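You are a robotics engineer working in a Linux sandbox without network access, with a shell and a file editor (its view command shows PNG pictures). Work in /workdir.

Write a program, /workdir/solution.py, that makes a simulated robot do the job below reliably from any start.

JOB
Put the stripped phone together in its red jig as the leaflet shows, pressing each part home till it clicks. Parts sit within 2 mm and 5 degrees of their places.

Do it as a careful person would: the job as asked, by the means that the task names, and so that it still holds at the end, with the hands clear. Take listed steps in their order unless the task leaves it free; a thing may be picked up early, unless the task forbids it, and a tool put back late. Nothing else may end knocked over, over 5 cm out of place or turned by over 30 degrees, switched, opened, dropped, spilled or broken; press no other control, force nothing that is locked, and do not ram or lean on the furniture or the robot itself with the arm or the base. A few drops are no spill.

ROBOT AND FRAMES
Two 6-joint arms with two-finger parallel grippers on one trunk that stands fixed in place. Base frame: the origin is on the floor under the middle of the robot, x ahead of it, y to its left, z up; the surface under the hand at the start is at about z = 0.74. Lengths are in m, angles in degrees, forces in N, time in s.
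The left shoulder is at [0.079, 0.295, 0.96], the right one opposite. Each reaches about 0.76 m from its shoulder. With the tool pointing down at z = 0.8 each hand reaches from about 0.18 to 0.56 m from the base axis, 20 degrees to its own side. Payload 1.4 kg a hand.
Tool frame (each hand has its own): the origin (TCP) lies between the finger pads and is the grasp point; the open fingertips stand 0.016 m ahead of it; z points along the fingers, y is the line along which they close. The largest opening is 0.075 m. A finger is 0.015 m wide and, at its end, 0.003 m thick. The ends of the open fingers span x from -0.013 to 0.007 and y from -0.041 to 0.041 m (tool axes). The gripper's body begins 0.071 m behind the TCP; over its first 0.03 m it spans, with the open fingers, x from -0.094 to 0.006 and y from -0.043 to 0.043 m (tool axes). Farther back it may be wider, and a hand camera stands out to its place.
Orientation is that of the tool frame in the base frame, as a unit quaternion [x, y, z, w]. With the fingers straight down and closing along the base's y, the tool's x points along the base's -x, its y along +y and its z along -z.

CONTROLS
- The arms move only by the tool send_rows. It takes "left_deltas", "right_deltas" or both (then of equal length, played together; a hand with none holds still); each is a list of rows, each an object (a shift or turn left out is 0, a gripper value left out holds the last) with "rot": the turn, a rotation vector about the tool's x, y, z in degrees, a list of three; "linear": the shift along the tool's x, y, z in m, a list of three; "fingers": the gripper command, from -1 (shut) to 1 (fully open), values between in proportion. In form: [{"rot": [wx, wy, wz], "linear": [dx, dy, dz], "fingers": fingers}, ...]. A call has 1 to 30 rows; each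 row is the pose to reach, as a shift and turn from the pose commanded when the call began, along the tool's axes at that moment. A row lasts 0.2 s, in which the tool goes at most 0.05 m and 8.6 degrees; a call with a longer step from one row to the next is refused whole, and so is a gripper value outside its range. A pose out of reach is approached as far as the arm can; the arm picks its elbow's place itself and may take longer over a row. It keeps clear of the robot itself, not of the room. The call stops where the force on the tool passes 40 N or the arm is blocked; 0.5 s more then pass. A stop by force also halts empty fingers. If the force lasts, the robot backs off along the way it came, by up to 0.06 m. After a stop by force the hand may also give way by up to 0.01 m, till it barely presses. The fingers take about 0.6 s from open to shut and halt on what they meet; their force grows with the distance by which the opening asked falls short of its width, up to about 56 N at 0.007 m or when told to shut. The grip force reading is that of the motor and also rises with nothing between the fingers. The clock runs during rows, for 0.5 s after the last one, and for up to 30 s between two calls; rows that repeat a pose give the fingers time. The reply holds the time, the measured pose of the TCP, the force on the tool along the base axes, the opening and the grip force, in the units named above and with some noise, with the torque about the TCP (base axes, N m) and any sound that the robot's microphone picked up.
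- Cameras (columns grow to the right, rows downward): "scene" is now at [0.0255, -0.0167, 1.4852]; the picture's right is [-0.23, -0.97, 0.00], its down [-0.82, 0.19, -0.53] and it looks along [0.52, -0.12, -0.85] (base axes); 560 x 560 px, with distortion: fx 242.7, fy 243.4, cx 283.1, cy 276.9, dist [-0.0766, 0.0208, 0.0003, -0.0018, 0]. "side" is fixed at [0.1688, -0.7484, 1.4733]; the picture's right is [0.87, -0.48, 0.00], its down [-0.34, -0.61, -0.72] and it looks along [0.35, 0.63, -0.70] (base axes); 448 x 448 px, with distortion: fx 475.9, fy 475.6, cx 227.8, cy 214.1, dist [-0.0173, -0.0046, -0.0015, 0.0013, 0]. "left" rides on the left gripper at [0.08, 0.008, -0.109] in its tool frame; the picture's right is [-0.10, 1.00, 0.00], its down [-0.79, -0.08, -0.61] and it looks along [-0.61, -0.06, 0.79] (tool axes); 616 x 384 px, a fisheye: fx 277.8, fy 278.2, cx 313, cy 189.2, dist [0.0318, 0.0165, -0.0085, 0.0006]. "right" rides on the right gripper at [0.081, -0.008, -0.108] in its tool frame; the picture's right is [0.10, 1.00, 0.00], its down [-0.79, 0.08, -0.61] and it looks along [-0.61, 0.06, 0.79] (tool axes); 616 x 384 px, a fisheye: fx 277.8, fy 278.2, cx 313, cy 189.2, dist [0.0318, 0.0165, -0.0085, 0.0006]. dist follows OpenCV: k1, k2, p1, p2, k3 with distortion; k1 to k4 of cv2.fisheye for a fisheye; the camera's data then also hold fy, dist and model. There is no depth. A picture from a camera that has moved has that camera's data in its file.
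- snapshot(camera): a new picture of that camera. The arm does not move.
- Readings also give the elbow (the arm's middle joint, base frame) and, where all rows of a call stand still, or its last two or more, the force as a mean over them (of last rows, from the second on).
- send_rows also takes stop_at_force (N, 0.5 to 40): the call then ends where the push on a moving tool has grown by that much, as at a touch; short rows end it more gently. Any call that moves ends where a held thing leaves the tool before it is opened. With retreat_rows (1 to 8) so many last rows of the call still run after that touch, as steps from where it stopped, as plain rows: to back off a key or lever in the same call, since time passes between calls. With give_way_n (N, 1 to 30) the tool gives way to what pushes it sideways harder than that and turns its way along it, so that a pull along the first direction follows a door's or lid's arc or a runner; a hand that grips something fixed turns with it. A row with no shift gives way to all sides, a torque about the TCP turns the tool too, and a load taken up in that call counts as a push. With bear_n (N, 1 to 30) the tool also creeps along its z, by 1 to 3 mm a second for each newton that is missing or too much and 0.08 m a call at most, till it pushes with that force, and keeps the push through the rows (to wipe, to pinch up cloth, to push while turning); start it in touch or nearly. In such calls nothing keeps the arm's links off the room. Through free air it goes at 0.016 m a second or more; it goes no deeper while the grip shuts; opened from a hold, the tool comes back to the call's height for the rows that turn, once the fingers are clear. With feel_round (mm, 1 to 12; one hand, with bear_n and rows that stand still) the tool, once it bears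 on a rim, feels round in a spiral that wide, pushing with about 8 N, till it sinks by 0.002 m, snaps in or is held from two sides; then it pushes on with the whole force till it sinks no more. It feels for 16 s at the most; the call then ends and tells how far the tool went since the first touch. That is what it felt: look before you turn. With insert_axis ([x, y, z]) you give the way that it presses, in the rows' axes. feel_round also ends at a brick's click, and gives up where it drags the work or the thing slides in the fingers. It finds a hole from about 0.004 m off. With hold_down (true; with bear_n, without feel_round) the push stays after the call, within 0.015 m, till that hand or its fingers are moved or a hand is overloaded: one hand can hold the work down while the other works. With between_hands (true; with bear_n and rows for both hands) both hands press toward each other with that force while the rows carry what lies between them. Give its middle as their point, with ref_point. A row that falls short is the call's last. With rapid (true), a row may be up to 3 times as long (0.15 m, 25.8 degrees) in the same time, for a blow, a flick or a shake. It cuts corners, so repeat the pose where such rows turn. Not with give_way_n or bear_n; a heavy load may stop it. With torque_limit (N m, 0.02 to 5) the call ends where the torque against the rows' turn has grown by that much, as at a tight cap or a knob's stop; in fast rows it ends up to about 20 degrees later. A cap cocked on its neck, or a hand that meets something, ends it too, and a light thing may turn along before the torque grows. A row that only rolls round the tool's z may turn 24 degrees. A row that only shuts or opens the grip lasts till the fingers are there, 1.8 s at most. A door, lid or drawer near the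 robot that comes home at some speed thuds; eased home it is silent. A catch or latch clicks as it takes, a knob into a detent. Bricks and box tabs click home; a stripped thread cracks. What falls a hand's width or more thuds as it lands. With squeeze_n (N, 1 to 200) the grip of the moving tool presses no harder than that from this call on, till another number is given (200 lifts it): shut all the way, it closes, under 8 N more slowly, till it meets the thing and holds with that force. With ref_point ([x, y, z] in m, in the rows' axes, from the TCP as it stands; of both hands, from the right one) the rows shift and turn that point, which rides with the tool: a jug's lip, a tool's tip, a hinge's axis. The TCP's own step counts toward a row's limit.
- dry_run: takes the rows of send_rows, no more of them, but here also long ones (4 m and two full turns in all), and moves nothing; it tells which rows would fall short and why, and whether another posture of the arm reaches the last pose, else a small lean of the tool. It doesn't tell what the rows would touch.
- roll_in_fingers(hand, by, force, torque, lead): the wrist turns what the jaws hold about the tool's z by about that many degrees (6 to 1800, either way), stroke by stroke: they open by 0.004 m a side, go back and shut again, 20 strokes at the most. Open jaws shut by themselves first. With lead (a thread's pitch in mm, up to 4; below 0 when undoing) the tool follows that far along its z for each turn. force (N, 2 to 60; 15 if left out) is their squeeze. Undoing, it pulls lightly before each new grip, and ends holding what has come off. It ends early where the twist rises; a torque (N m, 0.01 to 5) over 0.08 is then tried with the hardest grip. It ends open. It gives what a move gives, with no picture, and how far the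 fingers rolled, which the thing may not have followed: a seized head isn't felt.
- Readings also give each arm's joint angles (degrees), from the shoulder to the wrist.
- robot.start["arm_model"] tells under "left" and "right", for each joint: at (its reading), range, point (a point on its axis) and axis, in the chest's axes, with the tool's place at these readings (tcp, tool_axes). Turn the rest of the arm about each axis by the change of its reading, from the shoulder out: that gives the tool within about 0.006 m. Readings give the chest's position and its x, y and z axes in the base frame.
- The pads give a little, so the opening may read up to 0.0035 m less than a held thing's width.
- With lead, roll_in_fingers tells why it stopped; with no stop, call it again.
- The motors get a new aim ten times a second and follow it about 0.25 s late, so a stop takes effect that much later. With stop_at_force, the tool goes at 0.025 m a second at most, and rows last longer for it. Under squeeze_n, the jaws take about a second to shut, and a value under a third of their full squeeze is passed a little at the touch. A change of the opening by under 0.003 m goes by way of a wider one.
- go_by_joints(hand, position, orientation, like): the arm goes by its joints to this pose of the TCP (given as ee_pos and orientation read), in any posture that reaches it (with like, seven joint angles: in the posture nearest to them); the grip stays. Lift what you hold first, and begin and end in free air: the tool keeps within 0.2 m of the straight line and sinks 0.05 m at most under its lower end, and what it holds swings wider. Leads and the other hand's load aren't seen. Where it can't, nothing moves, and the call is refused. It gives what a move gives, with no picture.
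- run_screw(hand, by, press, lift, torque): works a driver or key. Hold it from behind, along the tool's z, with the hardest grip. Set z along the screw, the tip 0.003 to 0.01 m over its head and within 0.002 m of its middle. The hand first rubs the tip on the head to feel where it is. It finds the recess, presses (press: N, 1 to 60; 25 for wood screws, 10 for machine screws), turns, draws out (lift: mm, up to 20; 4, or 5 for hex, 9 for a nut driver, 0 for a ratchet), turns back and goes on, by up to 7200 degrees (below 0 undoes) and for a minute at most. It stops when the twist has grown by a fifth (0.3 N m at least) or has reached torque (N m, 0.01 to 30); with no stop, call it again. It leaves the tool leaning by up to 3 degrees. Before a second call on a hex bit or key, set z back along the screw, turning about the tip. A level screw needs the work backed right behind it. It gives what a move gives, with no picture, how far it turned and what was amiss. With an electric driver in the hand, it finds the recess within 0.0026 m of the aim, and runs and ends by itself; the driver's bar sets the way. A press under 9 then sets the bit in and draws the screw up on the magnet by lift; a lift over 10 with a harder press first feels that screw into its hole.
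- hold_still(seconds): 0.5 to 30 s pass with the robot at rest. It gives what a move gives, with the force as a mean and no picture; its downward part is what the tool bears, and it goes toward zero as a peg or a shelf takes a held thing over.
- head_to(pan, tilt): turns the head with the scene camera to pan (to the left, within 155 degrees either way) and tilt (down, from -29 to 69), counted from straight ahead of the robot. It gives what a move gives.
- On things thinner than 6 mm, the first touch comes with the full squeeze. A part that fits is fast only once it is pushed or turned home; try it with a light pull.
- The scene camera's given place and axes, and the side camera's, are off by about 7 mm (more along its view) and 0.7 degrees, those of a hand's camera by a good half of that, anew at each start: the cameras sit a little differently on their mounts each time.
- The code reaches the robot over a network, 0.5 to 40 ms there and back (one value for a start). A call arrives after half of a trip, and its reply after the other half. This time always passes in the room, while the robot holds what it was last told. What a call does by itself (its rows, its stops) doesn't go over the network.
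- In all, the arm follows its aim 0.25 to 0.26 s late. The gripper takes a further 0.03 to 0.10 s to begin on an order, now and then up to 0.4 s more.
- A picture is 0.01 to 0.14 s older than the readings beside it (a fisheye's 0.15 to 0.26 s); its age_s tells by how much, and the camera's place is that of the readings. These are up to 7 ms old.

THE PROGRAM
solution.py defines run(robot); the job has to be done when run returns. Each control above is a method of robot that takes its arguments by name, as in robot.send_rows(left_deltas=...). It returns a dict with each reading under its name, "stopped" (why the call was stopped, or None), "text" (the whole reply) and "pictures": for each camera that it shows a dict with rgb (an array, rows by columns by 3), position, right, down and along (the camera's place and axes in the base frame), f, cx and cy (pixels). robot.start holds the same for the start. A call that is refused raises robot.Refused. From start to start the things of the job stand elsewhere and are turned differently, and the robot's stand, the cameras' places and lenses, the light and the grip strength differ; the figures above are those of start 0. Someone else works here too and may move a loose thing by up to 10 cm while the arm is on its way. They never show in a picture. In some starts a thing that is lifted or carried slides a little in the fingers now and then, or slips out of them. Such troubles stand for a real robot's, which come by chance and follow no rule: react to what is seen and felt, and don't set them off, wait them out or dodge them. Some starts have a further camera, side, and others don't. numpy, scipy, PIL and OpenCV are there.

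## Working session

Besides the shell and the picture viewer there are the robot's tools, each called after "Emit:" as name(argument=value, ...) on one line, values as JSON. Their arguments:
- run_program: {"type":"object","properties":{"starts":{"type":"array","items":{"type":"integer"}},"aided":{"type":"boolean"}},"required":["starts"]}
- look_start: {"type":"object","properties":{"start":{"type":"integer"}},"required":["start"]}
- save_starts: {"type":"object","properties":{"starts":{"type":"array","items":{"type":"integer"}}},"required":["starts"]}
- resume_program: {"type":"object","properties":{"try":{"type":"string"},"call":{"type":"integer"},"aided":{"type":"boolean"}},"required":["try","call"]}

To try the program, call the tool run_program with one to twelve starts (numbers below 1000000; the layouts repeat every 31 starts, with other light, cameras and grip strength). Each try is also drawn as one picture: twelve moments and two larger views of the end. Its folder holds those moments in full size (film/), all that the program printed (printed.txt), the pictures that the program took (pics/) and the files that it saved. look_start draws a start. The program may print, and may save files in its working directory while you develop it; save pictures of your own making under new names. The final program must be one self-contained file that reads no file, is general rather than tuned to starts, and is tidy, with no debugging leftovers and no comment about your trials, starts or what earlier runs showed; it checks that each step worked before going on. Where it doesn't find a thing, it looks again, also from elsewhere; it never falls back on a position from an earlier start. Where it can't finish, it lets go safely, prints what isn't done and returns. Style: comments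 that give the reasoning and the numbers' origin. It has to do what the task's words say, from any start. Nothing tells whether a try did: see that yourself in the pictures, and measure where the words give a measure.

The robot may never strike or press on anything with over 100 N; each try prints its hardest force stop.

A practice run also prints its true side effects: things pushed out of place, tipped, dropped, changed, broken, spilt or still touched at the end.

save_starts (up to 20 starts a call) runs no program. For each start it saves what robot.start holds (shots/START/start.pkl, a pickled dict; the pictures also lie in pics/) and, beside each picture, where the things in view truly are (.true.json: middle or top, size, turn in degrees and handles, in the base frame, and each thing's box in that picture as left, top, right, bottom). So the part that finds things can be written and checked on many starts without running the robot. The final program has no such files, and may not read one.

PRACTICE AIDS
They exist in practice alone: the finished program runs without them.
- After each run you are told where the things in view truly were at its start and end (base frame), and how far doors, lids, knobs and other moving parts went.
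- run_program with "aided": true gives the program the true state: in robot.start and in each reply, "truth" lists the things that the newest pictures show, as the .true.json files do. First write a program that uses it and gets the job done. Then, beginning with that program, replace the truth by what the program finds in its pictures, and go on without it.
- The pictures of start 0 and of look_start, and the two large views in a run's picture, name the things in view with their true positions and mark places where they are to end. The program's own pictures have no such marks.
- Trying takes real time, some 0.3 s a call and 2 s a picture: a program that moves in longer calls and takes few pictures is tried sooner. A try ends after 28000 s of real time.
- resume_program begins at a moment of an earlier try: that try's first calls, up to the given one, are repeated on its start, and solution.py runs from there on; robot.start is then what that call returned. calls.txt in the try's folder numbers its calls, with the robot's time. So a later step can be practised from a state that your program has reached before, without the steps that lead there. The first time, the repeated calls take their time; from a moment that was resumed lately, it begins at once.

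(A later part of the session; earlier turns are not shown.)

```bash
cd /workdir; cat dev/sec.sh; sh dev/sec.sh 023_start14 main 1 70 | cut -c1-260
```

```text
# sec.sh run part [from] [to]
awk -v p="$2" '/=====/{on=index($0,p)} on' runs/$1/notes.txt | grep -v "held search" | sed -e 's/  */ /g' -e 's/\([0-9]\.[0-9][0-9]\)[0-9]*/\1/g' -e 's/the commanded pose.*//' | sed -n "${3:-1},${4:-50}p" | cut -c1-150
 ===== ['main camera'] 50 144.1 1
 stage main camera [459.83 41.05 753. ] -75.57 Grip(180, 36, 0)
 relay left Grip(90, 0, 0)
 look 54 left ['small rest'] innov [-0.06 -0.85 -1.97]
 locate main camera 0.76 [ 0.5 0. -4.5]
 fit [0.44 0.17 0.14] 13.0 TRUTH abs [446. 53.] yaw -75.0 tilt 0 z [13. 18.]
 pick miss [ 0.67 0.35 0.5 -0.08 0.1 0.08] [-0.3 -0.6 0.2]
 pick miss [ 1.13 0.26 0.41 -0.19 0.09 0.08] [ 0.5 0.7 -0.6]
 closed 11.29 19.9 [ 1.23 0.28 0.41 -0.19 0.09 0.08]
 spot [370. -25.] -180.0 77.35 Grip(180, 36, 0)
 stage main camera [370.9 -26.41 740. ] 179.92 Grip(180, 36, 0)
 look 63 right ['small rest'] innov [-0.49 -1.38 -0.82]
 locate main camera 0.18 [11.5 0.5 9. ]
 look 66 right ['small rest'] innov [ 0.42 -0.18 -0.12]
 hunt [442.13 98.3 ] 170.92 0.61
 look 68 right ['small rest'] innov [-0.62 -1.35 -0.35]
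 hunt [323.4 2.13] 170.92 0.53
 look 70 right ['small rest', 'jig'] innov [-0.26 1.2 0.7 ]
 hunt [325.27 2.36] 179.92 0.63
 >> Setback: the main camera isn't there.
 stage main camera [325.27 2.36 740. ] 179.92 Grip(180, 36, 0)
 [71 send_rows] ["right hand out of reach, approached as far as the arm can: row 21 (row 21: the arm would meet the robot's body; short by 0.00 m and 
 >> Setback: the right arm stopped: out of reach.
 stage main camera [325.27 2.36 740. ] 179.92 Grip(180, 36, 0)
 [76 send_rows] ["right hand out of reach, approached as far as the arm can: row 3 (row 3: the arm would meet the robot's body; short by 0.00 m and 0.
 >> Setback: the right arm stopped: out of reach.
 stage main camera [325.27 2.36 740. ] 179.92 Grip(180, 36, 0)
 [82 send_rows] ["right hand out of reach, approached as far as the arm can: row 3 (row 3: the arm would meet the robot's body; short by 0.00 m and 0.
 >> Setback: the right arm stopped: out of reach.
 stage main camera [325.27 2.36 740. ] 179.92 Grip(180, 36, 0)
 [87 send_rows] ["right hand out of reach, approached as far as the arm can: row 3 (row 3: the arm would meet the robot's body; short by 0.00 m and 1.
 >> Setback: the right arm stopped: out of reach.
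 stage main camera [325.27 2.36 740. ] 179.92 Grip(180, 36, 0)
 [93 send_rows] ["right hand out of reach, approached as far as the arm can: row 3 (row 3: the arm would meet the robot's body; short by 0.00 m and 0.
 >> Setback: the right arm stopped: out of reach.
 stage main camera [325.27 2.36 740. ] 179.92 Grip(180, 36, 0)
 [98 send_rows] ["right hand out of reach, approached as far as the arm can: row 5 (row 5: the arm would meet the robot's body; short by 0.02 m and 2.
 >> Setback: the right arm stopped: out of reach.
 stage main camera [325.27 2.36 740. ] 179.92 Grip(180, 36, 0)
 [104 send_rows] ["right hand out of reach, approached as far as the arm can: row 3 (row 3: the arm would meet the robot's body; short by 0.00 m and 1
 >> Setback: the right arm stopped: out of reach.
 stage main camera [325.27 2.36 740. ] 179.92 Grip(180, 36, 0)
 [109 send_rows] ["right hand out of reach, approached as far as the arm can: row 3 (row 3: the arm would meet the robot's body; short by 0.00 m and 1
 >> Setback: the right arm stopped: out of reach.
 stage main camera [325.27 2.36 740. ] 179.92 Grip(180, 36, 0)
 [115 send_rows] ["right hand out of reach, approached as far as the arm can: row 5 (row 5: the arm would meet the robot's body; short by 0.02 m and 2
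 >> Setback: the right arm stopped: out of reach.
 stage main camera [325.27 2.36 740. ] 179.92 Grip(180, 36, 0)
 [120 send_rows] ["right hand out of reach, approached as far as the arm can: row 3 (row 3: the arm would meet the robot's body; short by 0.00 m and 0
 >> Setback: the right arm stopped: out of reach.
 stage main camera [325.27 2.36 740. ] 179.92 Grip(180, 36, 0)
 [126 send_rows] ["right hand out of reach, approached as far as the arm can: row 3 (row 3: the arm would meet the robot's body; short by 0.01 m and 1
 >> Setback: the right arm stopped: out of reach.
 stage main camera [325.27 2.36 740. ] 179.92 Grip(180, 36, 0)
 [131 send_rows] ["right hand out of reach, approached as far as the arm can: row 5 (row 5: the arm would meet the robot's body; short by 0.02 m and 2
 >> Setback: the right arm stopped: out of reach.
 stage main camera [325.27 2.36 740. ] 179.92 Grip(180, 36, 0)
 [137 send_rows] ["right hand out of reach, approached as far as the arm can: row 3 (row 3: the arm would meet the robot's body; short by 0.00 m and 0
 >> Setback: the right arm stopped: out of reach.
 stage main camera [325.27 2.36 740. ] 179.92 Grip(180, 36, 0)
 [142 send_rows] ["right hand out of reach, approached as far as the arm can: row 3 (row 3: the arm would meet the robot's body; short by 0.00 m and 0
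 >> Setback: the right arm stopped: out of reach.
 >> Not fitted: main camera, main board, copper shield, loudspeaker, charging board, vibration motor, battery, flex strip, board cover, inner frame, b
 real time 492 {'go_by_joints': (30, 23), 'snapshot': (20, 43), 'send_rows': (98, 225)} clock 293.1
```

```bash
cd /workdir; grep -n "main board" runs/023_start25/notes.txt | head; awk '/=====.*main board/{f=1} f' runs/023_start25/notes.txt | head -70 | cut -c1-260
```

```text
86:   ===== ['main board'] 81 231.3 2
87:   stage main board [481.86 133.57 753.  ] -59.91107359825386 Grip(90, 32, 0)
90:   locate main board 0.61 [-0.   -0.62 -0.  ]
97:   stage main board [370.73 -50.84 740.  ] -89.8401152167116 Grip(90, 24, 0)
99:   locate main board 0.11 [-0.62 -8.62 10.23]
104:   >> Setback: the main board isn't there.
105:   stage main board [286.07 -99.36 740.  ] -89.8401152167116 Grip(90, 20, 0)
108:   stage main board [286.07 -99.36 740.  ] -89.8401152167116 Grip(90, 20, 0)
111:   stage main board [286.07 -99.36 740.  ] -89.8401152167116 Grip(90, 20, 0)
114:   stage main board [286.07 -99.36 740.  ] -89.8401152167116 Grip(90, 20, 0)
   ===== ['main board'] 81 231.3 2
   stage main board [481.86 133.57 753.  ] -59.91107359825386 Grip(90, 32, 0)
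   relay left Grip(90, 0, 0)
   look 84 left ['small rest'] innov [-0.87  0.48  1.6 ]
   locate main board 0.61 [-0.   -0.62 -0.  ]
      fit [-0.15 -0.28 -0.35] 13.0 TRUTH abs [481. 136.] yaw -60.0 tilt 0 z [13. 16.]
   pick miss [ 0.81 -0.23 -1.59 -0.03 -0.1   0.03] [ 0.4 -0.1  0.1]
   pick miss [ 0.21 -1.28 -0.62  0.04  0.04  0.03] [-0.6 -1.2  1.3]
   pick miss [ 0.5  -1.57 -0.82  0.04  0.04  0.14] [-0.3  0.   0.7]
   closed 35.4 16.1 [ 0.53 -1.66 -0.92  0.04  0.04  0.03]
   spot [370. -50.] -90.0 78.18374770413864 Grip(90, 24, 0)
   stage main board [370.73 -50.84 740.  ] -89.8401152167116 Grip(90, 24, 0)
   look 93 right [] innov [0. 0. 0.]
   locate main board 0.11 [-0.62 -8.62 10.23]
   look 95 right ['small rest', 'jig'] innov [-3.74  1.86  1.03]
   hunt [408.59  46.33] 120.1598847832884 0.23323388027618847
   look 97 right [] innov [0. 0. 0.]
   hunt [286.07 -99.36] -89.8401152167116 0.6534687321279398
   >> Setback: the main board isn't there.
   stage main board [286.07 -99.36 740.  ] -89.8401152167116 Grip(90, 20, 0)
   [98 send_rows] ["right hand out of reach, approached as far as the arm can: row 19 (row 19: the arm would meet the robot's body; short by 0.005 m and 0.0 degrees)"]
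   >> Setback: the right arm stopped: out of reach.
   stage main board [286.07 -99.36 740.  ] -89.8401152167116 Grip(90, 20, 0)
   [103 send_rows] ["right hand out of reach, approached as far as the arm can: row 6 (row 6: the arm would meet the robot's body; short by 0.004 m and 0.0 degrees)"]
   >> Setback: the right arm stopped: out of reach.
   stage main board [286.07 -99.36 740.  ] -89.8401152167116 Grip(90, 20, 0)
   [109 send_rows] ["right hand out of reach, approached as far as the arm can: row 6 (row 6: the arm would meet the robot's body; short by 0.004 m and 0.0 degrees)"]
   >> Setback: the right arm stopped: out of reach.
   stage main board [286.07 -99.36 740.  ] -89.8401152167116 Grip(90, 20, 0)
   [114 send_rows] ["right hand out of reach, approached as far as the arm can: row 6 (row 6: the arm would meet the robot's body; short by 0.004 m and 0.0 degrees)"]
   >> Setback: the right arm stopped: out of reach.
   stage main board [286.07 -99.36 740.  ] -89.8401152167116 Grip(90, 20, 0)
   [120 send_rows] ["right hand out of reach, approached as far as the arm can: row 6 (row 6: the arm would meet the robot's body; short by 0.005 m and 1.0 degrees)"]
   >> Setback: the right arm stopped: out of reach.
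   stage main board [286.07 -99.36 740.  ] -89.8401152167116 Grip(90, 20, 0)
   [125 send_rows] ["right hand out of reach, approached as far as the arm can: row 6 (row 6: the arm would meet the robot's body; short by 0.005 m and 0.0 degrees)"]
   >> Setback: the right arm stopped: out of reach.
   stage main board [286.07 -99.36 740.  ] -89.8401152167116 Grip(90, 20, 0)
   [131 send_rows] ["right hand out of reach, approached as far as the arm can: row 6 (row 6: the arm would meet the robot's body; short by 0.004 m and 0.0 degrees)"]
   >> Setback: the right arm stopped: out of reach.
   stage main board [286.07 -99.36 740.  ] -89.8401152167116 Grip(90, 20, 0)
   [136 send_rows] ["right hand out of reach, approached as far as the arm can: row 6 (row 6: the arm would meet the robot's body; short by 0.004 m and 0.0 degrees)"]
   >> Setback: the right arm stopped: out of reach.
   stage main board [286.07 -99.36 740.  ] -89.8401152167116 Grip(90, 20, 0)
   [142 send_rows] ["right hand out of reach, approached as far as the arm can: row 6 (row 6: the arm would meet the robot's body; short by 0.004 m and 0.0 degrees)"]
   >> Setback: the right arm stopped: out of reach.
   stage main board [286.07 -99.36 740.  ] -89.8401152167116 Grip(90, 20, 0)
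   [147 send_rows] ["right hand out of reach, approached as far as the arm can: row 6 (row 6: the arm would meet the robot's body; short by 0.003 m and 0.0 degrees)"]
   >> Setback: the right arm stopped: out of reach.
   stage main board [286.07 -99.36 740.  ] -89.8401152167116 Grip(90, 20, 0)
   [153 send_rows] ["right hand out of reach, approached as far as the arm can: row 6 (row 6: the arm would meet the robot's body; short by 0.004 m and 0.0 degrees)"]
   >> Setback: the right arm stopped: out of reach.
   stage main board [286.07 -99.36 740.  ] -89.8401152167116 Grip(90, 20, 0)
   [158 send_rows] ["right hand out of reach, approached as far as the arm can: row 6 (row 6: the arm would meet the robot's body; short by 0.004 m and 0.0 degrees)"]
   >> Setback: the right arm stopped: out of reach.
   stage main board [286.07 -99.36 740.  ] -89.8401152167116 Grip(90, 20, 0)
   [164 send_rows] ["right hand out of reach, approached as far as the arm can: row 6 (row 6: the arm would meet the robot's body; short by 0.005 m and 1.0 degrees)"]
   >> Setback: the right arm stopped: out of reach.
   stage main board [286.07 -99.36 740.  ] -89.8401152167116 Grip(90, 20, 0)
   [169 send_rows] ["right hand out of reach, approached as far as the arm can: row 6 (row 6: the arm would meet the robot's body; short by 0.004 m and 0.0 degrees)"]
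   >> Setback: the right arm stopped: out of reach.
   >> Not fitted: main board, copper shield, loudspeaker, charging board, vibration motor, battery, flex strip, board cover, inner frame, back panel, lens bezel
   real time 636 {'go_by_joints': (30, 24), 'snapshot': (23, 53), 'send_rows': (122, 325)} clock 404.2
```

```bash
cd /workdir; sh dev/sec.sh 023_start4 battery 1 140 | cut -c1-200
```

```text
 ===== ['battery'] 217 565.0 7
 stage battery [ 317.15 -355.95 753. ] -82.18 Grip(0, -12, 10)
 look 219 right ['large rest'] innov [1.59 0.34 1.24]
 locate battery 0.84 [-0.98 0. 0. ]
 fit [-0.61 0.46 0.03] 13.0 TRUTH abs [ 313. -355.] yaw -81.0 tilt 0 z [13. 17.]
 pick miss [ 0.84 -0.26 1.34 0.22 0.02 0.1 ] [-0.2 0.5 1. ]
 pick miss [ 0.71 -1.28 1.22 0.49 -0.05 -0.03] [-0.8 -0.3 0.7]
 pick miss [ 0.22 0.34 0.38 0.1 0. -0.24] [-1.3 -0.8 1.8]
 pick miss [ 0.25 0.43 0.19 0.08 0.15 -0.15] [-0.9 -1.3 0.2]
 closed 47.1 15.5 [-0.03 0.28 0.13 0.07 0.16 -0.08]
 [225 send_rows] ['stopped in row 11 (right hand): the held thing left the tool; 
 >> Setback: the right arm stopped: stopped in row 11 (right hand): the held thing left the tool; 
 stage battery [ 415.84 -299.73 744.3 ] -85.01 Grip(180, 4, 0)
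 look 233 right ['large rest', 'jig'] innov [0.26 0.41 0.52]
 locate battery 0.33 [-19.59 24.49 -22.5 ]
 overview large rest [ 422.75 -391.82] -80.13 0.70
 turns large rest [0.77 0.38 0.47 0.45] [ 4.14 -8.28 -2. ]
 look 240 right ['large rest'] innov [-0.03 0.74 -0.11]
 look 242 right ['large rest', 'jig'] innov [-0.52 -1.79 0.93]
 hunt [ 395.1 -321.2] 7.12 0.60
 look 244 right ['large rest', 'jig'] innov [-1.04 -0.25 -0.09]
 hunt [ 338.33 -352.73] -80.73 0.75
 >> Setback: the battery isn't there.
 stage battery [ 338.33 -352.73 744.3 ] -80.73 Grip(0, -12, 10)
 look 246 right ['large rest'] innov [0.85 0.08 0.58]
 locate battery 0.81 [-1.96 0. -0. ]
 fit [-1.65 -0.55 -0.94] 4.29 TRUTH abs [ 335. -348.] yaw -82.0 tilt 15 z [ 5. 22.]
 pick miss [ -1.08 7.36 -10.4 -0.94 -0.08 -0.09] [ 0.8 -1.7 12.1]
 pick miss [ -0.58 7.52 -10.42 -1.26 -0.11 -0.12] [ 1.3 -1.6 10.8]
 pick miss [ -1.23 6.4 -10.46 -1.12 -0.25 0.22] [-0.6 -1.6 11. ]
 closed 41.5 0.2 [ -0.27 0.62 -10.17 0.45 -0.3 0.64]
 >> Setback: the fingers missed the battery.
 stage battery [ 337.52 -351.19 744.3 ] -81.67 Grip(0, -12, 10)
 look 254 right ['large rest'] innov [-0.25 0.33 -0.02]
 locate battery 0.74 [-0.98 2.94 0. ]
 fit [-0.75 2.73 0.63] 4.29 TRUTH abs [ 338. -347.] yaw -81.0 tilt 14 z [ 5. 21.]
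 pick miss [ -2.95 8.31 -14.59 -1.55 -0.3 0.26] [ 2.5 -3.7 15.7]
 pick miss [ -1.44 6.94 -14.22 -1.27 0.06 0.36] [ 1. -1.9 13.6]
 pick miss [ -1.08 6.6 -14.15 -1.25 0.06 0.2 ] [ 0.8 -2.2 13.3]
 closed 41.8 0.1 [ 0.72 4.57 -14.12 -0.65 0.27 0.43]
 >> Setback: the fingers missed the battery.
 stage battery [ 340.11 -350.05 744.3 ] -81.04 Grip(180, 8, 0)
 look 263 right ['large rest'] innov [1.01 0.22 0.59]
 locate battery 0.61 [ -9.8 -4.9 -16.36]
 fit [ -9.86 -5.7 -16.27] 4.29 TRUTH abs [ 336. -344.] yaw -83.0 tilt 14 z [ 5. 21.]
 stage battery [ 332.94 -341.2 744.3 ] -97.31 Grip(180, -16, 0)
 look 265 right ['large rest'] innov [-0.1 -0.01 -0.19]
 locate battery 0.69 [ 4.9 6.86 12.27]
 fit [ 5.45 6.82 12.94] 4.29 TRUTH abs [ 336. -344.] yaw -83.0 tilt 14 z [ 5. 21.]
 stage battery [ 339.02 -347.48 744.3 ] -84.37 Grip(180, 12, 0)
 look 267 right ['large rest'] innov [0.3 0.02 0.09]
 locate battery 0.62 [ -6.86 -4.9 -14.32]
 fit [ -6.47 -3.5 -13.86] 4.29 TRUTH abs [ 336. -344.] yaw -83.0 tilt 14 z [ 5. 21.]
 stage battery [ 334.9 -341.38 744.3 ] -98.23 Grip(180, -16, 0)
 look 269 right ['large rest'] innov [-0.12 0.03 -0.1 ]
 locate battery 0.7 [ 4.9 4.9 14.32]
 fit [ 5.33 5.04 13.96] 4.29 TRUTH abs [ 336. -344.] yaw -83.0 tilt 14 z [ 5. 21.]
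 stage battery [ 339.13 -347.38 744.3 ] -84.27 Grip(180, 12, 0)
 look 271 right ['large rest'] innov [0.31 0.06 0.15]
 locate battery 0.64 [ -6.86 -4.9 -14.32]
 fit [ -7.08 -5.55 -14.79] 4.29 TRUTH abs [ 336. -344.] yaw -83.0 tilt 14 z [ 5. 21.]
 stage battery [ 332.9 -340.89 744.3 ] -99.07 Grip(180, -16, 0)
 look 273 right ['large rest'] innov [-0.5 0.03 -0.29]
 locate battery 0.67 [ 3.92 6.86 14.32]
 fit [ 5. 7.73 15. ] 4.29 TRUTH abs [ 336. -344.] yaw -83.0 tilt 14 z [ 5. 21.]
 stage battery [ 339.75 -347.04 744.3 ] -84.07 Grip(180, 12, 0)
 look 275 right ['large rest'] innov [ 0.22 -0.07 -0.01]
 locate battery 0.61 [ -6.86 -5.88 -14.32]
 fit [ -6.91 -6.98 -14.67] 4.29 TRUTH abs [ 336. -344.] yaw -83.0 tilt 14 z [ 5. 21.]
 stage battery [ 332.09 -340.89 744.3 ] -98.73 Grip(180, -16, 0)
 look 277 right ['large rest'] innov [ 0.12 -0.02 0.03]
 locate battery 0.68 [ 4.9 7.84 14.32]
 fit [ 5.36 7.94 14.46] 4.29 TRUTH abs [ 336. -344.] yaw -83.0 tilt 14 z [ 5. 21.]
 stage battery [ 339.12 -347.39 744.3 ] -84.28 Grip(180, 12, 0)
 look 279 right ['large rest'] innov [0.24 0.03 0.09]
 locate battery 0.61 [ -5.88 -3.92 -10.23]
 fit [-6.72 -3.87 -8.35] 4.29 TRUTH abs [ 336. -344.] yaw -83.0 tilt 14 z [ 5. 21.]
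 pick miss [-0.63 -8.14 -9.72 1.12 0.39 -0.12] [ 1.8 0.5 14.6]
 pick miss [-2.41 -8.07 -9.43 1.24 -0.03 0.27] [ 2.2 0.5 14.4]
 pick miss [-3.5 -8.54 -9.19 1.12 -0.27 -0.04] [ 1.1 0.2 14.3]
 closed 41.6 0.1 [-3.89 -0.38 -8.6 -0.56 -0.09 0.78]
 >> Setback: the fingers missed the battery.
 stage battery [ 334.61 -341.09 744.3 ] -92.63 Grip(0, -16, 20)
 look 288 right ['large rest'] innov [0.62 0.26 0.44]
 locate battery 0.74 [ 4.9 5.88 10.23]
 fit [5.17 5.33 8.91] 4.29 TRUTH abs [ 337. -344.] yaw -83.0 tilt 14 z [ 5. 21.]
 pick miss [ -3. 8.59 -15.14 -1.67 -0.32 0.26] [ 0.7 -3.2 12.7]
 pick miss [ -1.46 8.17 -14.78 -1.62 -0.06 0.34] [ 0.6 -2.5 11.6]
 pick miss [ -1.3 8.2 -14.63 -1.62 -0.06 0.34] [ 0.6 -2.1 12.3]
 closed 44.1 0.1 [ 0.23 6.05 -14.64 -1.04 0.31 0.66]
 >> Setback: the battery slipped.
 look 297 right ['jig'] innov [ 0.84 -1.68 -0.62]
 locate battery 0.42 [-0.98 -1.96 -0. ]
 fit [-1.21 -2.32 -0.48] 12.0 TRUTH abs [ 342. -338.] yaw -85.0 tilt 11 z [ 5. 20.]
 lies [-1.57 -1.12 -0.28]
 touch [-2.96 -1.73 -5.15] [-0.2 -0.1 0.5] lean 0
 press 4 [-3.67 -2.71 -6.85] [-0.8 -0.9 5.4]
 press 6 [-3.97 -2.81 -7.26] [-0.8 -1.6 8.7]
 press 9 [-3.77 -3.11 -7.46] [ 2. 0.6 10.3]
 press 13 [-4.08 -3.41 -8.26] [-1.5 -0.9 13.8]
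 look 306 right ['jig'] innov [-0.3 -0. -0.19]
 locate battery 0.43 [ 0. -0. -0.]
 fit [0.03 0.02 0.13] 12.0 TRUTH abs [ 342. -338.] yaw -85.0 tilt 11 z [ 5. 20.]
 lies [-1.57 -1.07 -0.15]
 stage battery [ 483.15 -151.71 752. ] -90.81 Grip(180, 4, 0)
 look 309 right ['jig'] innov [-0.13 0.67 -0.8 ]
 locate battery 0.44 [4.9 0.98 0. ]
 fit [ 4.56 1.11 -0.13] 12.0 TRUTH abs [ 342. -338.] yaw -85.0 tilt 11 z [ 5. 20.]
 pick miss [-0.24 0.87 -0.89 0.2 0.2 -0.03] [ 0.7 1.1 -0.1]
 pick miss [-0.64 0.17 -0.92 -0.03 -0.05 0.22] [-0.1 0.2 0.5]
 pick miss [-0.78 -1.43 -1.3 -0.04 -0.2 -0.11] [ 0.7 -0.8 1.8]
 pick miss [ 0.08 -1.14 -0.78 0.04 -0.28 0.05] [-0.1 0. 0. ]
 pick miss [ 0.58 -1.34 -1.03 0.12 -0.36 0.05] [ 0.2 -0.6 -0.2]
 closed 43.4 0.1 [ 0.99 -1.54 -0.96 0.12 -0.36 0.05]
 >> Setback: the fingers missed the battery.
 look 319 right ['jig'] innov [ 0.66 -1.36 -0.59]
 locate battery 0.41 [-4.9 -0.98 -0. ]
 fit [-4.49 -1.07 -0.01] 12.0 TRUTH abs [ 342. -338.] yaw -85.0 tilt 11 z [ 5. 20.]
 lies [-1.48 -1.02 -0.28]
 touch [-3.2 -2.53 -6.34] [-1.7 -1.8 2. ] lean 0
 press 4 [-3.42 -3.23 -7.23] [-3.1 -0.8 6.7]
 press 6 [-3.22 -3.22 -7.42] [ 0.5 -0.1 8.1]
 press 9 [-3.42 -3.21 -7.91] [ 0.4 -0.3 11.1]
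 press 13 [-3.72 -3.41 -8.42] [-1.3 -0.2 15.1]
 look 328 right ['jig'] innov [-0.05 -0.08 0.02]
 locate battery 0.42 [ 0. 0. -0.]
 fit [-0.22 -0.04 0.18] 12.0 TRUTH abs [ 342. -338.] yaw -85.0 tilt 11 z [ 5. 20.]
 lies [-1.73 -1.03 -0.1 ]
 stage battery [ 483.16 -151.56 752. ] -90.77 Grip(180, 4, 0)
 look 331 right ['jig'] innov [-0.3 0.84 -0.67]
 locate battery 0.42 [ 4.9 0.98 -0. ]
 fit [ 4.38 0.98 -0.25] 12.0 TRUTH abs [ 342. -338.] yaw -85.0 tilt 11 z [ 5. 20.]
 pick miss [ 1.25 -0.08 1.41 -0.07 0.1 -0.08] [-1.8 -0.2 1.4]
 pick miss [ 0. 0.13 -0.42 -0.07 -0.07 -0.16] [-0.3 -0.7 1. ]
 pick miss [-0.08 -0.57 -0.21 -0.08 -0.23 -0.16] [ 0.4 -0.5 0.7]
 closed 41.30 0.0 [ 0.16 0.22 0.28 -0.15 -0.15 -0.08]
 >> Setback: the fingers missed the battery.
 >> Not fitted: battery, flex strip, board cover, inner frame, back panel, lens bezel
 real time 1199 {'go_by_joints': (6, 6), 'snapshot': (71, 136), 'send_rows': (260, 790)} clock 880.4
```

View /workdir/runs/023_start4/film.png

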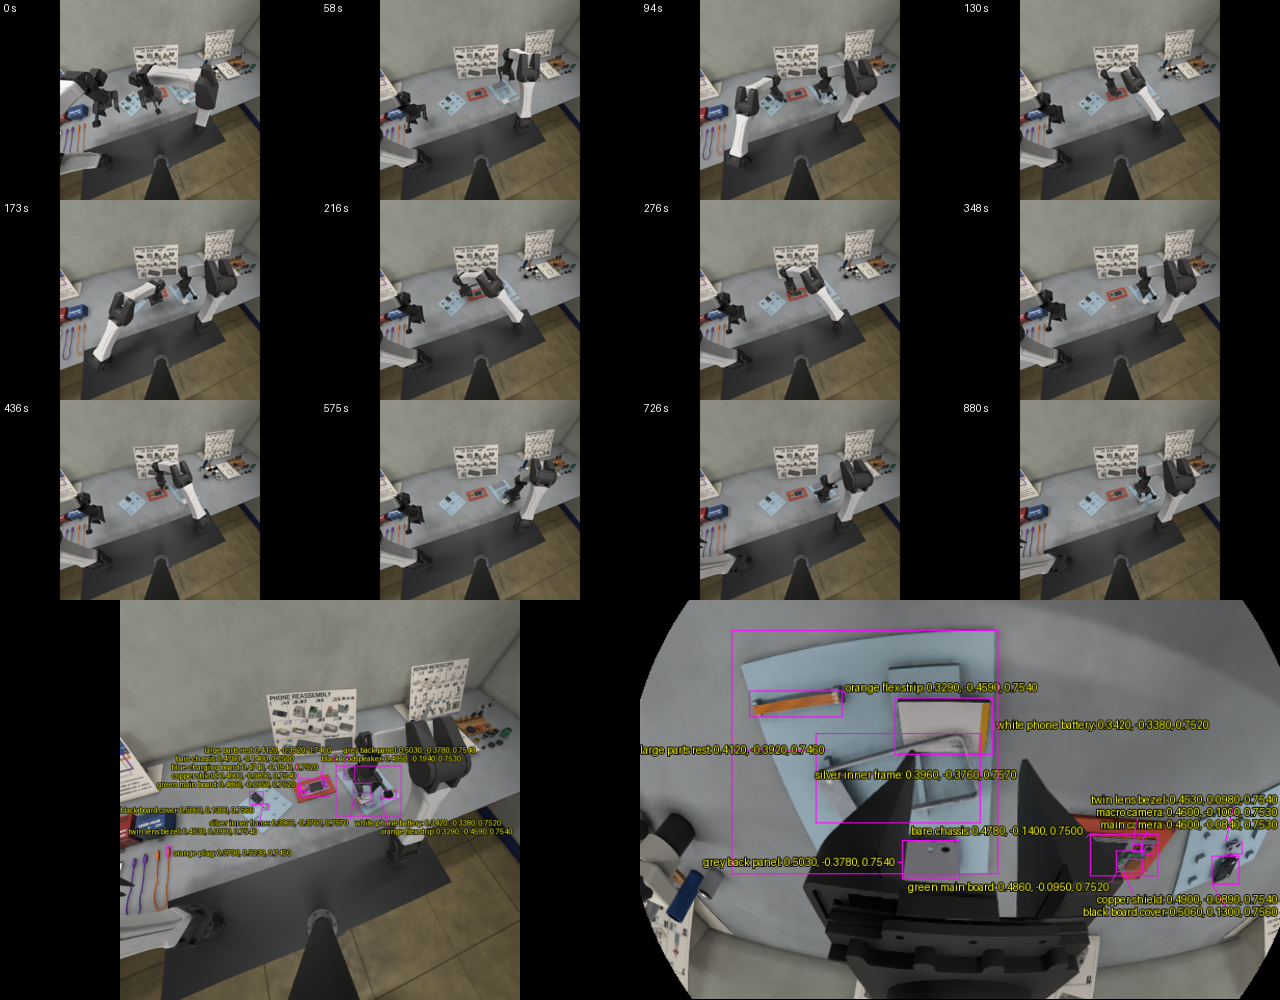

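```bash
cd /workdir; cat src/b_view.py src/c_fingers.py; cat dev/L.py; cat dev/v1.py
```

```text
# ---------------------------------------------------------------- pictures

class View:
    """One picture and its lens."""
    ray_tables = {}

    def __init__(self, picture):
        self.rgb = cv2.GaussianBlur(picture["rgb"].astype(np.float32), (0, 0), 0.5)
        self.focal = np.array([picture["f"], picture.get("fy", picture["f"])])
        self.centre = np.array([picture["cx"], picture["cy"]])
        self.dist = list(picture.get("dist", [0.0] * 5))
        self.fisheye = picture.get("model") == "fisheye"
        u, _, v = np.linalg.svd(np.c_[picture["right"], picture["down"], picture["along"]])
        self.told = pose(u @ v, 1000 * np.array(picture["position"]))
        self.grey = np.full(3, 140.0)
        self.free = np.ones(self.rgb.shape[:2], np.float32)
        if self.fisheye:
            # The lens goes dark beyond about 65 degrees from its axis.
            self.free[self.rays()[..., 2] < np.cos(63 * DEG)] = 0

    def project(self, P):
        k = self.dist
        if self.fisheye:
            r = np.hypot(P[..., 0], P[..., 1]) + 1e-9
            t = np.minimum(np.arctan2(r, P[..., 2]), 1.5)
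            xy = P[..., :2] * (t * np.polyval(k[::-1] + [1], t * t) / r)[..., None]
        else:
            a, b = (P[..., i] / np.maximum(P[..., 2], 1.0) for i in (0, 1))
            r2 = np.minimum(a * a + b * b, 4.0)
            s = 1 + r2 * (k[0] + r2 * (k[1] + r2 * k[4]))
            xy = np.stack([a * s + 2 * k[2] * a * b + k[3] * (r2 + 2 * a * a),
                           b * s + 2 * k[3] * a * b + k[2] * (r2 + 2 * b * b)], -1)
        return xy * self.focal + self.centre

    def rays(self):
        """Unit ray of each pixel of a fisheye."""
        key = (*self.focal, *self.centre, *self.dist)
        if key not in View.ray_tables:
            h, w = self.rgb.shape[:2]
            xy = (np.dstack(np.meshgrid(np.arange(w), np.arange(h))) - self.centre) / self.focal
            t = d = norm(xy, axis=-1) + 1e-9
            for _ in range(10):
                t = d / np.polyval(self.dist[::-1] + [1], t * t)
            View.ray_tables[key] = np.dstack([xy * (np.sin(t) / d)[..., None], np.cos(t)])
        return View.ray_tables[key]

    def sample(self, uv):
        """Colours at a two-dimensional array of pixels, and which of them are in sight."""
        u, v = uv[..., 0].astype(np.float32), uv[..., 1].astype(np.float32)
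        return (cv2.remap(self.rgb, u, v, cv2.INTER_LINEAR),
                cv2.remap(self.free, u, v, cv2.INTER_LINEAR) > 0.99)

    def from_above(self, T, half, pitch):
        """The plane z = 0 of frame T (in the camera's frame) as a map with rows along y."""
        n = 2 * int(half / pitch) + 1
        x, y = np.meshgrid(*[(np.arange(2 * n) - n + 0.5) * pitch / 2] * 2)
        colour, free = self.sample(self.project(carry(T, np.dstack([x, y, 0 * x]))))
        return (cv2.resize(colour, (n, n), interpolation=cv2.INTER_AREA),
                free.reshape(n, 2, n, 2).all((1, 3)))

    def hide(self, points, margin):
        """Leave out what a convex body (camera's frame) covers."""
        cover = np.zeros(self.free.shape, np.uint8)
        ring = np.round(16 * self.project(along_edges(silhouette(points), 8))).astype(np.int32)
        cv2.fillPoly(cover, [ring], 1, shift=4)
        cv2.polylines(cover, [ring], True, 1, 2 * margin, shift=4)
        self.free = self.free * (1 - cover)


def silhouette(points):
    """The corners, in order, on the outline of a convex body as seen from the origin."""
    mid = points.mean(0) / norm(points.mean(0))
    across = np.cross(mid, np.eye(3)[np.argmin(abs(mid))])
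    plane = points @ np.c_[across, np.cross(mid, across)] / np.maximum(points @ mid, 1.0)[:, None]
    return points[cv2.convexHull(plane.astype(np.float32), returnPoints=False)[:, 0]]


def along_edges(corners, n):
    t = np.arange(n)[None, :, None] / n
    return (corners[:, None] * (1 - t) + np.roll(corners, -1, 0)[:, None] * t).reshape(-1, 3)


def outside_by(rays, points):
    """Angle by which each ray misses a convex body; the nearest edge's normal and distance."""
    a = silhouette(points)
    edge = np.roll(a, -1, 0) - a
    n = np.cross(a, edge)
    size = norm(n, axis=1) + 1e-12
    n /= (size * -np.sign(np.sum(n @ a.mean(0))))[:, None]
    miss = rays @ n.T
    k = miss.argmax(-1)
    depth = size[k] / (norm(np.cross(rays, edge[k]), axis=-1) + 1e-9)
    return np.take_along_axis(miss, k[..., None], -1)[..., 0], n[k], depth


class Match:
    """Compares a picture with convex faces that are painted one over the other.

    Light, gloss and background are hardly known, so the picture is cut into small tiles, and
    within each tile every face may take nearly whatever colour suits best. What counts then is
    where the blurred borders between the faces lie.
    """
    TILE = 10

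    def __init__(self, view, faces, T, blur):
        self.faces, self.blur = faces, blur / view.focal[0]
        rings = [along_edges(silhouette(carry(T, f)), 8 + int(np.ptp(f) / 2)) for f in faces]
        uv = view.project(np.vstack(rings))
        h, w = view.free.shape
        uv = uv[(uv > 0).all(1) & (uv < (w - 1, h - 1)).all(1)].astype(int)
        uv = uv[view.free[uv[:, 1], uv[:, 0]] > 0]
        corner = np.unique(uv // self.TILE, axis=0) * self.TILE
        # The tiles overlap, so that a border near a tile's rim still has both its sides.
        v, u = np.mgrid[-2:self.TILE + 2, -2:self.TILE + 2].reshape(2, -1)
        u, v = np.clip(corner[:, :1] + u, 0, w - 1), np.clip(corner[:, 1:] + v, 0, h - 1)
        self.rays, self.colour = view.rays()[v, u], view.rgb[v, u].astype(float)
        near = np.min([abs(outside_by(self.rays, carry(T, f))[0]) for f in faces], 0)
        self.use = view.free[v, u] * (near < (2 * blur + 1.5) / view.focal[0])

    def compare(self, T, usual, trust):
        """Residuals, their slopes for a step of T, and each face's area and colour in each tile.

        The background comes first, then the faces. Their usual colours count like so many
        pixels as trust says.
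        """
        cover, slope = np.zeros(self.use.shape), np.zeros(self.use.shape + (6,))
        covers, changes = [cover], []
        for face in self.faces[::-1]:
            miss, n, depth = outside_by(self.rays, carry(T, face))
            own = ndtr(-miss / self.blur)
            rate = np.exp(-0.5 * (miss / self.blur) ** 2) / (2.507 * self.blur * depth)
            lever = (self.rays * depth[..., None] - T[:3, 3]) @ T[:3, :3]
            n = n @ T[:3, :3]
            moved = rate[..., None] * np.concatenate([n, np.cross(lever, n) * DEG], -1)
            slope = np.where((own > cover)[..., None], moved, slope)
            cover = np.maximum(own, cover)
            covers.append(cover)
            changes.append(slope)
        use = self.use[..., None]
        share = np.diff(np.stack(covers + [np.ones_like(cover)], -1), axis=-1)[..., ::-1] * use
        across = share.transpose(0, 2, 1)
        solve = np.linalg.solve(across @ share + np.diag(trust), across)
        rest = self.colour * use - share @ usual
        colours = usual + solve @ rest
        J = np.einsum("tpkd,tkc->tpcd", np.stack(changes[::-1], 2), np.diff(colours, axis=1),
                      optimize=True).reshape(self.use.shape + (18,)) * use
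        J = (J - share @ (solve @ J)).reshape(self.use.shape + (3, 6))
        return self.colour * use - share @ colours, J, share.sum(1), colours


def fit_faces(view, faces, paints, T0, spread, blurs=(2.0, 1.3, 0.9)):
    """Pose of the faces in the camera's frame, near T0 within the given spreads, and its spreads.

    Paints are in per cent of the bench's grey; None stands for a face of unknown colour.
    """
    prior = np.diag(1 / np.square(spread))
    paints = [None] + list(paints)
    trust = np.array([0.02 if paint is None else 1.5 for paint in paints])
    usual = told = np.array([paint or (70, 70, 70) for paint in paints]) * view.grey / 100
    T, H = T0, prior
    for blur in blurs:
        match = Match(view, faces, T, blur)
        for _ in range(5 if match.use.any() else 0):
            r, J, area, colours = match.compare(T, usual, trust)
            usual = (np.einsum("tk,tkc->kc", area, colours) + 10 * told) / (area.sum(0) + 10)[:, None]
            # A tile weighs by how well it fits; its errors go together over some 24 numbers.
            noise = np.sqrt(24 * (np.square(r).sum((1, 2)) / (3 * match.use.sum(1) + 1) + 6))
            J = (J / noise[:, None, None, None]).reshape(-1, 6)
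            H = J.T @ J + prior
            x = np.linalg.solve(H, J.T @ (r / noise[:, None, None]).ravel() - prior @ unstep(inv(T0) @ T))
            T = T @ step(x)
            if norm(x[:3]) < 0.03 * blur and norm(x[3:]) < 0.1 * blur:
                break
    return T, np.sqrt(np.diag(np.linalg.inv(H)))


def vivid(colour):
    """Colours, given as shares of the bench's grey, with their tint stressed and black lifted."""
    mean = colour.mean(-1, keepdims=True)
    return (mean + 2 * (colour - mean) + 0.1).astype(np.float32)


def search(view, thing, T, reach, turns=180.0):
    """Where the thing's top view fits best, within reach (mm, or a pair) and turns (degrees) of T.

    Gives the pose (camera's frame) and a score from 0 to 1 for colours and edges together.
    """
    half = np.max(reach)
    pitch = max(0.5, thing.radius / 40, half / 150) / (1 if turns else 2)
    n = int(thing.radius / pitch) + 3
    top = T @ pose(p=(0, 0, thing.top))
    colour, free = view.from_above(top, half + (n + 1) * pitch, pitch)
    soft = cv2.GaussianBlur(np.log(colour / view.grey + 0.25), (0, 0), 0.8)
    gx, gy = (cv2.Sobel(soft, -1, *d) / 8 for d in ((1, 0), (0, 1)))
    free = cv2.erode(free.astype(np.float32), np.ones((3, 3)))
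    # Edge directions with their angle doubled, so that it doesn't matter which side is lighter.
    edge = np.square(gx + 1j * gy).sum(-1) * free / ((gx * gx + gy * gy).sum(-1) + 0.002)
    edge = np.dstack([edge.real, edge.imag])
    colour = colour / view.grey
    if thing.glossy:
        # Seen from straight above, it mirrors the lamps, which adds white to its paint.
        colour -= np.maximum(colour.min(-1, keepdims=True) - min(thing.pieces[0].paint) / 100, 0)
    colour = vivid(colour) * free[..., None]
    power = np.square(colour).sum(-1)
    paints = vivid(np.array([(0, 0, 0)] + [piece.paint or (0, 0, 0) for piece in thing.pieces]) / 100)
    painted = np.array([False] + [piece.paint is not None for piece in thing.pieces])
    eye = inv(top)[:3, 3]
    blur = max(0.5, 1.1 * norm(eye) / view.focal[0] / pitch)

    def correlate(image, kernel):
        return cv2.matchTemplate(image.astype(np.float32), kernel.astype(np.float32), cv2.TM_CCORR)
    turns, best = min(turns, thing.symmetry / 2), (T, 0.0)
    count = int(np.ceil(turns * DEG * thing.radius / pitch / 1.5))
    for yaw in np.linspace(-turns, turns, 2 * count + 1):
        label, lines = np.zeros((2 * n + 1, 2 * n + 1), np.uint8), np.zeros((2 * n + 1, 2 * n + 1), complex)
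        for k, piece in enumerate(thing.pieces):
            ring = piece.outline @ turn(2, yaw)[:2, :2].T - eye[:2] / eye[2] * (piece.high - thing.top)
            ring = ring / pitch + n
            cv2.fillPoly(label, [np.round(16 * ring).astype(np.int32)], k + 1, shift=4)
            for a, b in zip(ring, np.roll(ring, -1, 0)):
                u, v = np.round(np.linspace(a, b, int(norm(b - a)) + 2)).astype(int).T
                lines[v, u] = -(complex(*(b - a)) / (norm(b - a) + 1e-9)) ** 2
        known = cv2.GaussianBlur(1.0 * painted[label], (0, 0), blur) + 1e-6
        model = cv2.GaussianBlur(paints[label] * painted[label, None], (0, 0), blur) / known[..., None]
        # Small pieces count nearly like large ones; where unknown colours bleed in, little counts.
        weight = known ** 4 * painted[label] / np.sqrt(np.bincount(label.ravel())[label] + 20)
        own = weight * np.square(model).sum(-1)
        both, full = correlate(colour, model * weight[..., None]), correlate(free, own) + 1e-6
        # The hand's shadow takes up to half of the light.
        shade = np.clip(both / full, 0.45, 1.4)
        misfit = (correlate(power, weight) / full - 2 * shade * both / full) / shade ** 2 + 1
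        edges = correlate(edge, np.dstack([lines.real, lines.imag]))
        # What is hidden doesn't count, unless it is most of the thing.
        edges = edges / np.maximum(correlate(free, abs(lines)), 0.4 * abs(lines).sum())
        score = (np.exp(-0.5 * np.maximum(misfit, 0) / 0.35 ** 2) * np.sqrt(np.maximum(edges, 0))
                 * np.minimum(full / (0.5 * own.sum()), 1))
        xy = (np.indices(score.shape)[::-1].reshape(2, -1).T - len(score) // 2) * pitch
        score = score.ravel() * (abs(xy) <= reach).all(1)
        if score.max() > best[1]:
            best = T @ flat(*xy[score.argmax()], 0, yaw), float(score.max())
    return best


# ---------------------------------------------------------------- the gripper in its camera

# Sections of a finger in the tool's frame, measured from its outline in the hand camera:
# (z, x of the camera's side, x of the far side, thickness).
TIP = [(16.0, 6.2, -4.3, 2.7), (-4.0, 6.7, -24.0, 6.0)]
SHANK = [(-4.0, 6.7, -24.0, 6.0), (-40.0, 7.0, -61.0, 20.0), (-58.0, 7.0, -75.0, 23.0)]
TIP_END = np.array([1.0, 0.0, 16.0])


def fingers(sections, opening):
    return [np.array([(x, side * (opening / 2 + 0.28 + t), z)
                      for z, near, far, thick in sections for x in (near, far) for t in (0, thick)])
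            for side in (-1, 1)]


def hide_gripper(view, tool, opening):
    for body, margin in ((TIP, 2), (SHANK, 3)):
        for finger in fingers(body, opening):
            view.hide(carry(tool, finger), margin)
    for width, z in ((opening + 50, -62), (110, -69)):
        view.hide(carry(tool, at_height(outline(101, width, x=-43), z, -90)), 3)


def find_fingertips(view, tool, opening):
    """The tool's frame in the camera's, from the dark open fingertips; None if they don't show."""
    light = np.log(view.rgb.sum(-1) + 30)
    tips = fingers(TIP, opening)
    corners = np.array([(6.2, side * (opening / 2 + 1.5), 16.0) for side in (-1, 1)])
    seen = []
    for tip, corner in zip(tips, corners):
        # The mount's error moves a tip by up to 25 pixels.
        u, v = np.round(view.project(carry(tool, corner))).astype(int)
        shape = 1.0 * (outside_by(view.rays()[v - 8:v + 19, u - 16:u + 17], carry(tool, tip))[0] > 0)
        score = cv2.matchTemplate(light[v - 38:v + 49, u - 46:u + 47], shape.astype(np.float32),
                                  cv2.TM_CCOEFF_NORMED)
        _, best, _, (du, dv) = cv2.minMaxLoc(score)
        if best < 0.7:
            return None
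        seen += [u + du - 30, v + dv - 30]

    def where(x):
        return view.project(carry(tool, corners + x)).ravel()
    shift = np.linalg.lstsq(slopes(where, np.zeros(3)), seen - where(np.zeros(3)), rcond=None)[0]
    tool = tool @ pose(p=shift)
    whole = view.free.copy()
    for finger in fingers([(z + 3, near, far, thick + 12) for z, near, far, thick in SHANK], opening - 12):
        view.hide(carry(tool, finger), 1)
    tool, spread = fit_faces(view, tips, [None, None], tool, [5, 5, 5, 0.3, 0.1, 0.3])
    view.free = whole
    return tool if spread[:3].max() < 0.5 else None


import glob,pickle,sys,time
from PIL import Image
exec(''.join(open(f).read() for f in sorted(glob.glob('/workdir/src/*.py'))))
np.set_printoptions(precision=2,suppress=True,linewidth=200)
def pics(L,h=None,tag=None):
    out=[]
    for i,(t,r,*c) in enumerate(L):
        if 'taken' in r and (tag is None or t==tag):
            for k,p in r['pictures'].items():
                if h in (None,k): out.append((i,k,p,r))
    return out
def load(run): return pickle.load(open(f'/workdir/runs/{run}/log.pkl','rb'))
def draw(view,faces,T,box,sc=4,gamma=0.7,im=None,col=(0,255,0)):
    x0,y0,x1,y1=box
    if im is None:
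        im=(255*(view.rgb[y0:y1,x0:x1].clip(0,255)/255.)**gamma).astype(np.uint8)
        im=cv2.resize(im,None,fx=sc,fy=sc,interpolation=cv2.INTER_CUBIC)
    for f in faces:
        uv=(view.project(along_edges(silhouette(carry(T,f)),8))-(x0,y0)+.5)*sc-.5
        cv2.polylines(im,[np.round(uv*16).astype(np.int32)],True,col,1,cv2.LINE_AA,4)
    return im
def sheet(ims,cols,out='/tmp/a.png'):
    h=max(i.shape[0] for i in ims);w=max(i.shape[1] for i in ims)
    W=np.zeros((h*((len(ims)+cols-1)//cols),w*cols,3),np.uint8)
    for k,i in enumerate(ims): W[k//cols*h:k//cols*h+i.shape[0],k%cols*w:k%cols*w+i.shape[1]]=i
    Image.fromarray(W).save(out)

def reading(r,h): return pose(Rotation.from_quat(r[h+'_orientation']).as_matrix(),1e3*np.array(r[h+'_ee_pos']))
def aims(L,h):
    """per log entry: list of commanded joint rows of that call (or None if unknown)"""
    A=None; out=[]
    for t,r,c in L:
        rows=[]
        if c and c[0]=='go_by_joints' and c[1]['hand']==h: A=pose(Rotation.from_quat(c[1]['orientation']).as_matrix(),1e3*np.array(c[1]['position'])); rows=[A]
        elif c and c[0]=='send_rows' and h+'_deltas' in c[1] and A is not None:
            rows=[A@step(np.r_[1e3*np.array(x['linear']),x['rot']]) for x in c[1][h+'_deltas']]; A=rows[-1]
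            if 'bear_n' in c[1] or r['stopped']: A=None
        out.append((None if A is None else inverse(h,A),[inverse(h,a) for a in rows]))
    return out
def jac(h,q):
    T=forward(h,q)
    def f(x):
        U=forward(h,x); return np.r_[(U[:3,3]-T[:3,3])/1e3,Rotation.from_matrix(U[:3,:3]@T[:3,:3].T).as_rotvec()]
    return slopes(f,q)/DEG
# v1.py run:call,call ... : overlay of fit (green) and seat+2 (red) at locate calls
exec(open('/workdir/dev/L.py').read()); sys.path.insert(0,'/workdir/dev'); import rp,os
ims=[]
for a in sys.argv[1:]:
    run,ii=a.split(':'); ii=list(map(int,ii.split(',')))
    def hook(G,R):
        old=G['Job'].locate
        def locate(s,hand,view,part,half):
            P=old(s,hand,view,part,half)
            if R.i in ii:
                C=inv(hand.camera()); T=C@P; u,v=view.project(T[:3,3]).astype(int); r=int(part.radius*2.2+10)
                box=(max(u-r,0),max(v-r,0),u+r,v+r); sc=int(240/r)
                raw=draw(view,[],T,box,sc)
                im=draw(view,part.faces,T,box,sc)
                draw(view,part.faces[:1],C@shifted(s.seat(part),z=part.proud),box,sc,im=im,col=(255,0,0))
                ims.extend([raw,im]); print(run,R.i,offset(P,s.seat(part)),'cam',inv(P)@hand.camera()[:,3])
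            return P
        G['Job'].locate=locate
    rp.replay(run,max(ii)+1,hook)
if os.path.exists('/tmp/a.png'): os.remove('/tmp/a.png')
sheet(ims,4)
```

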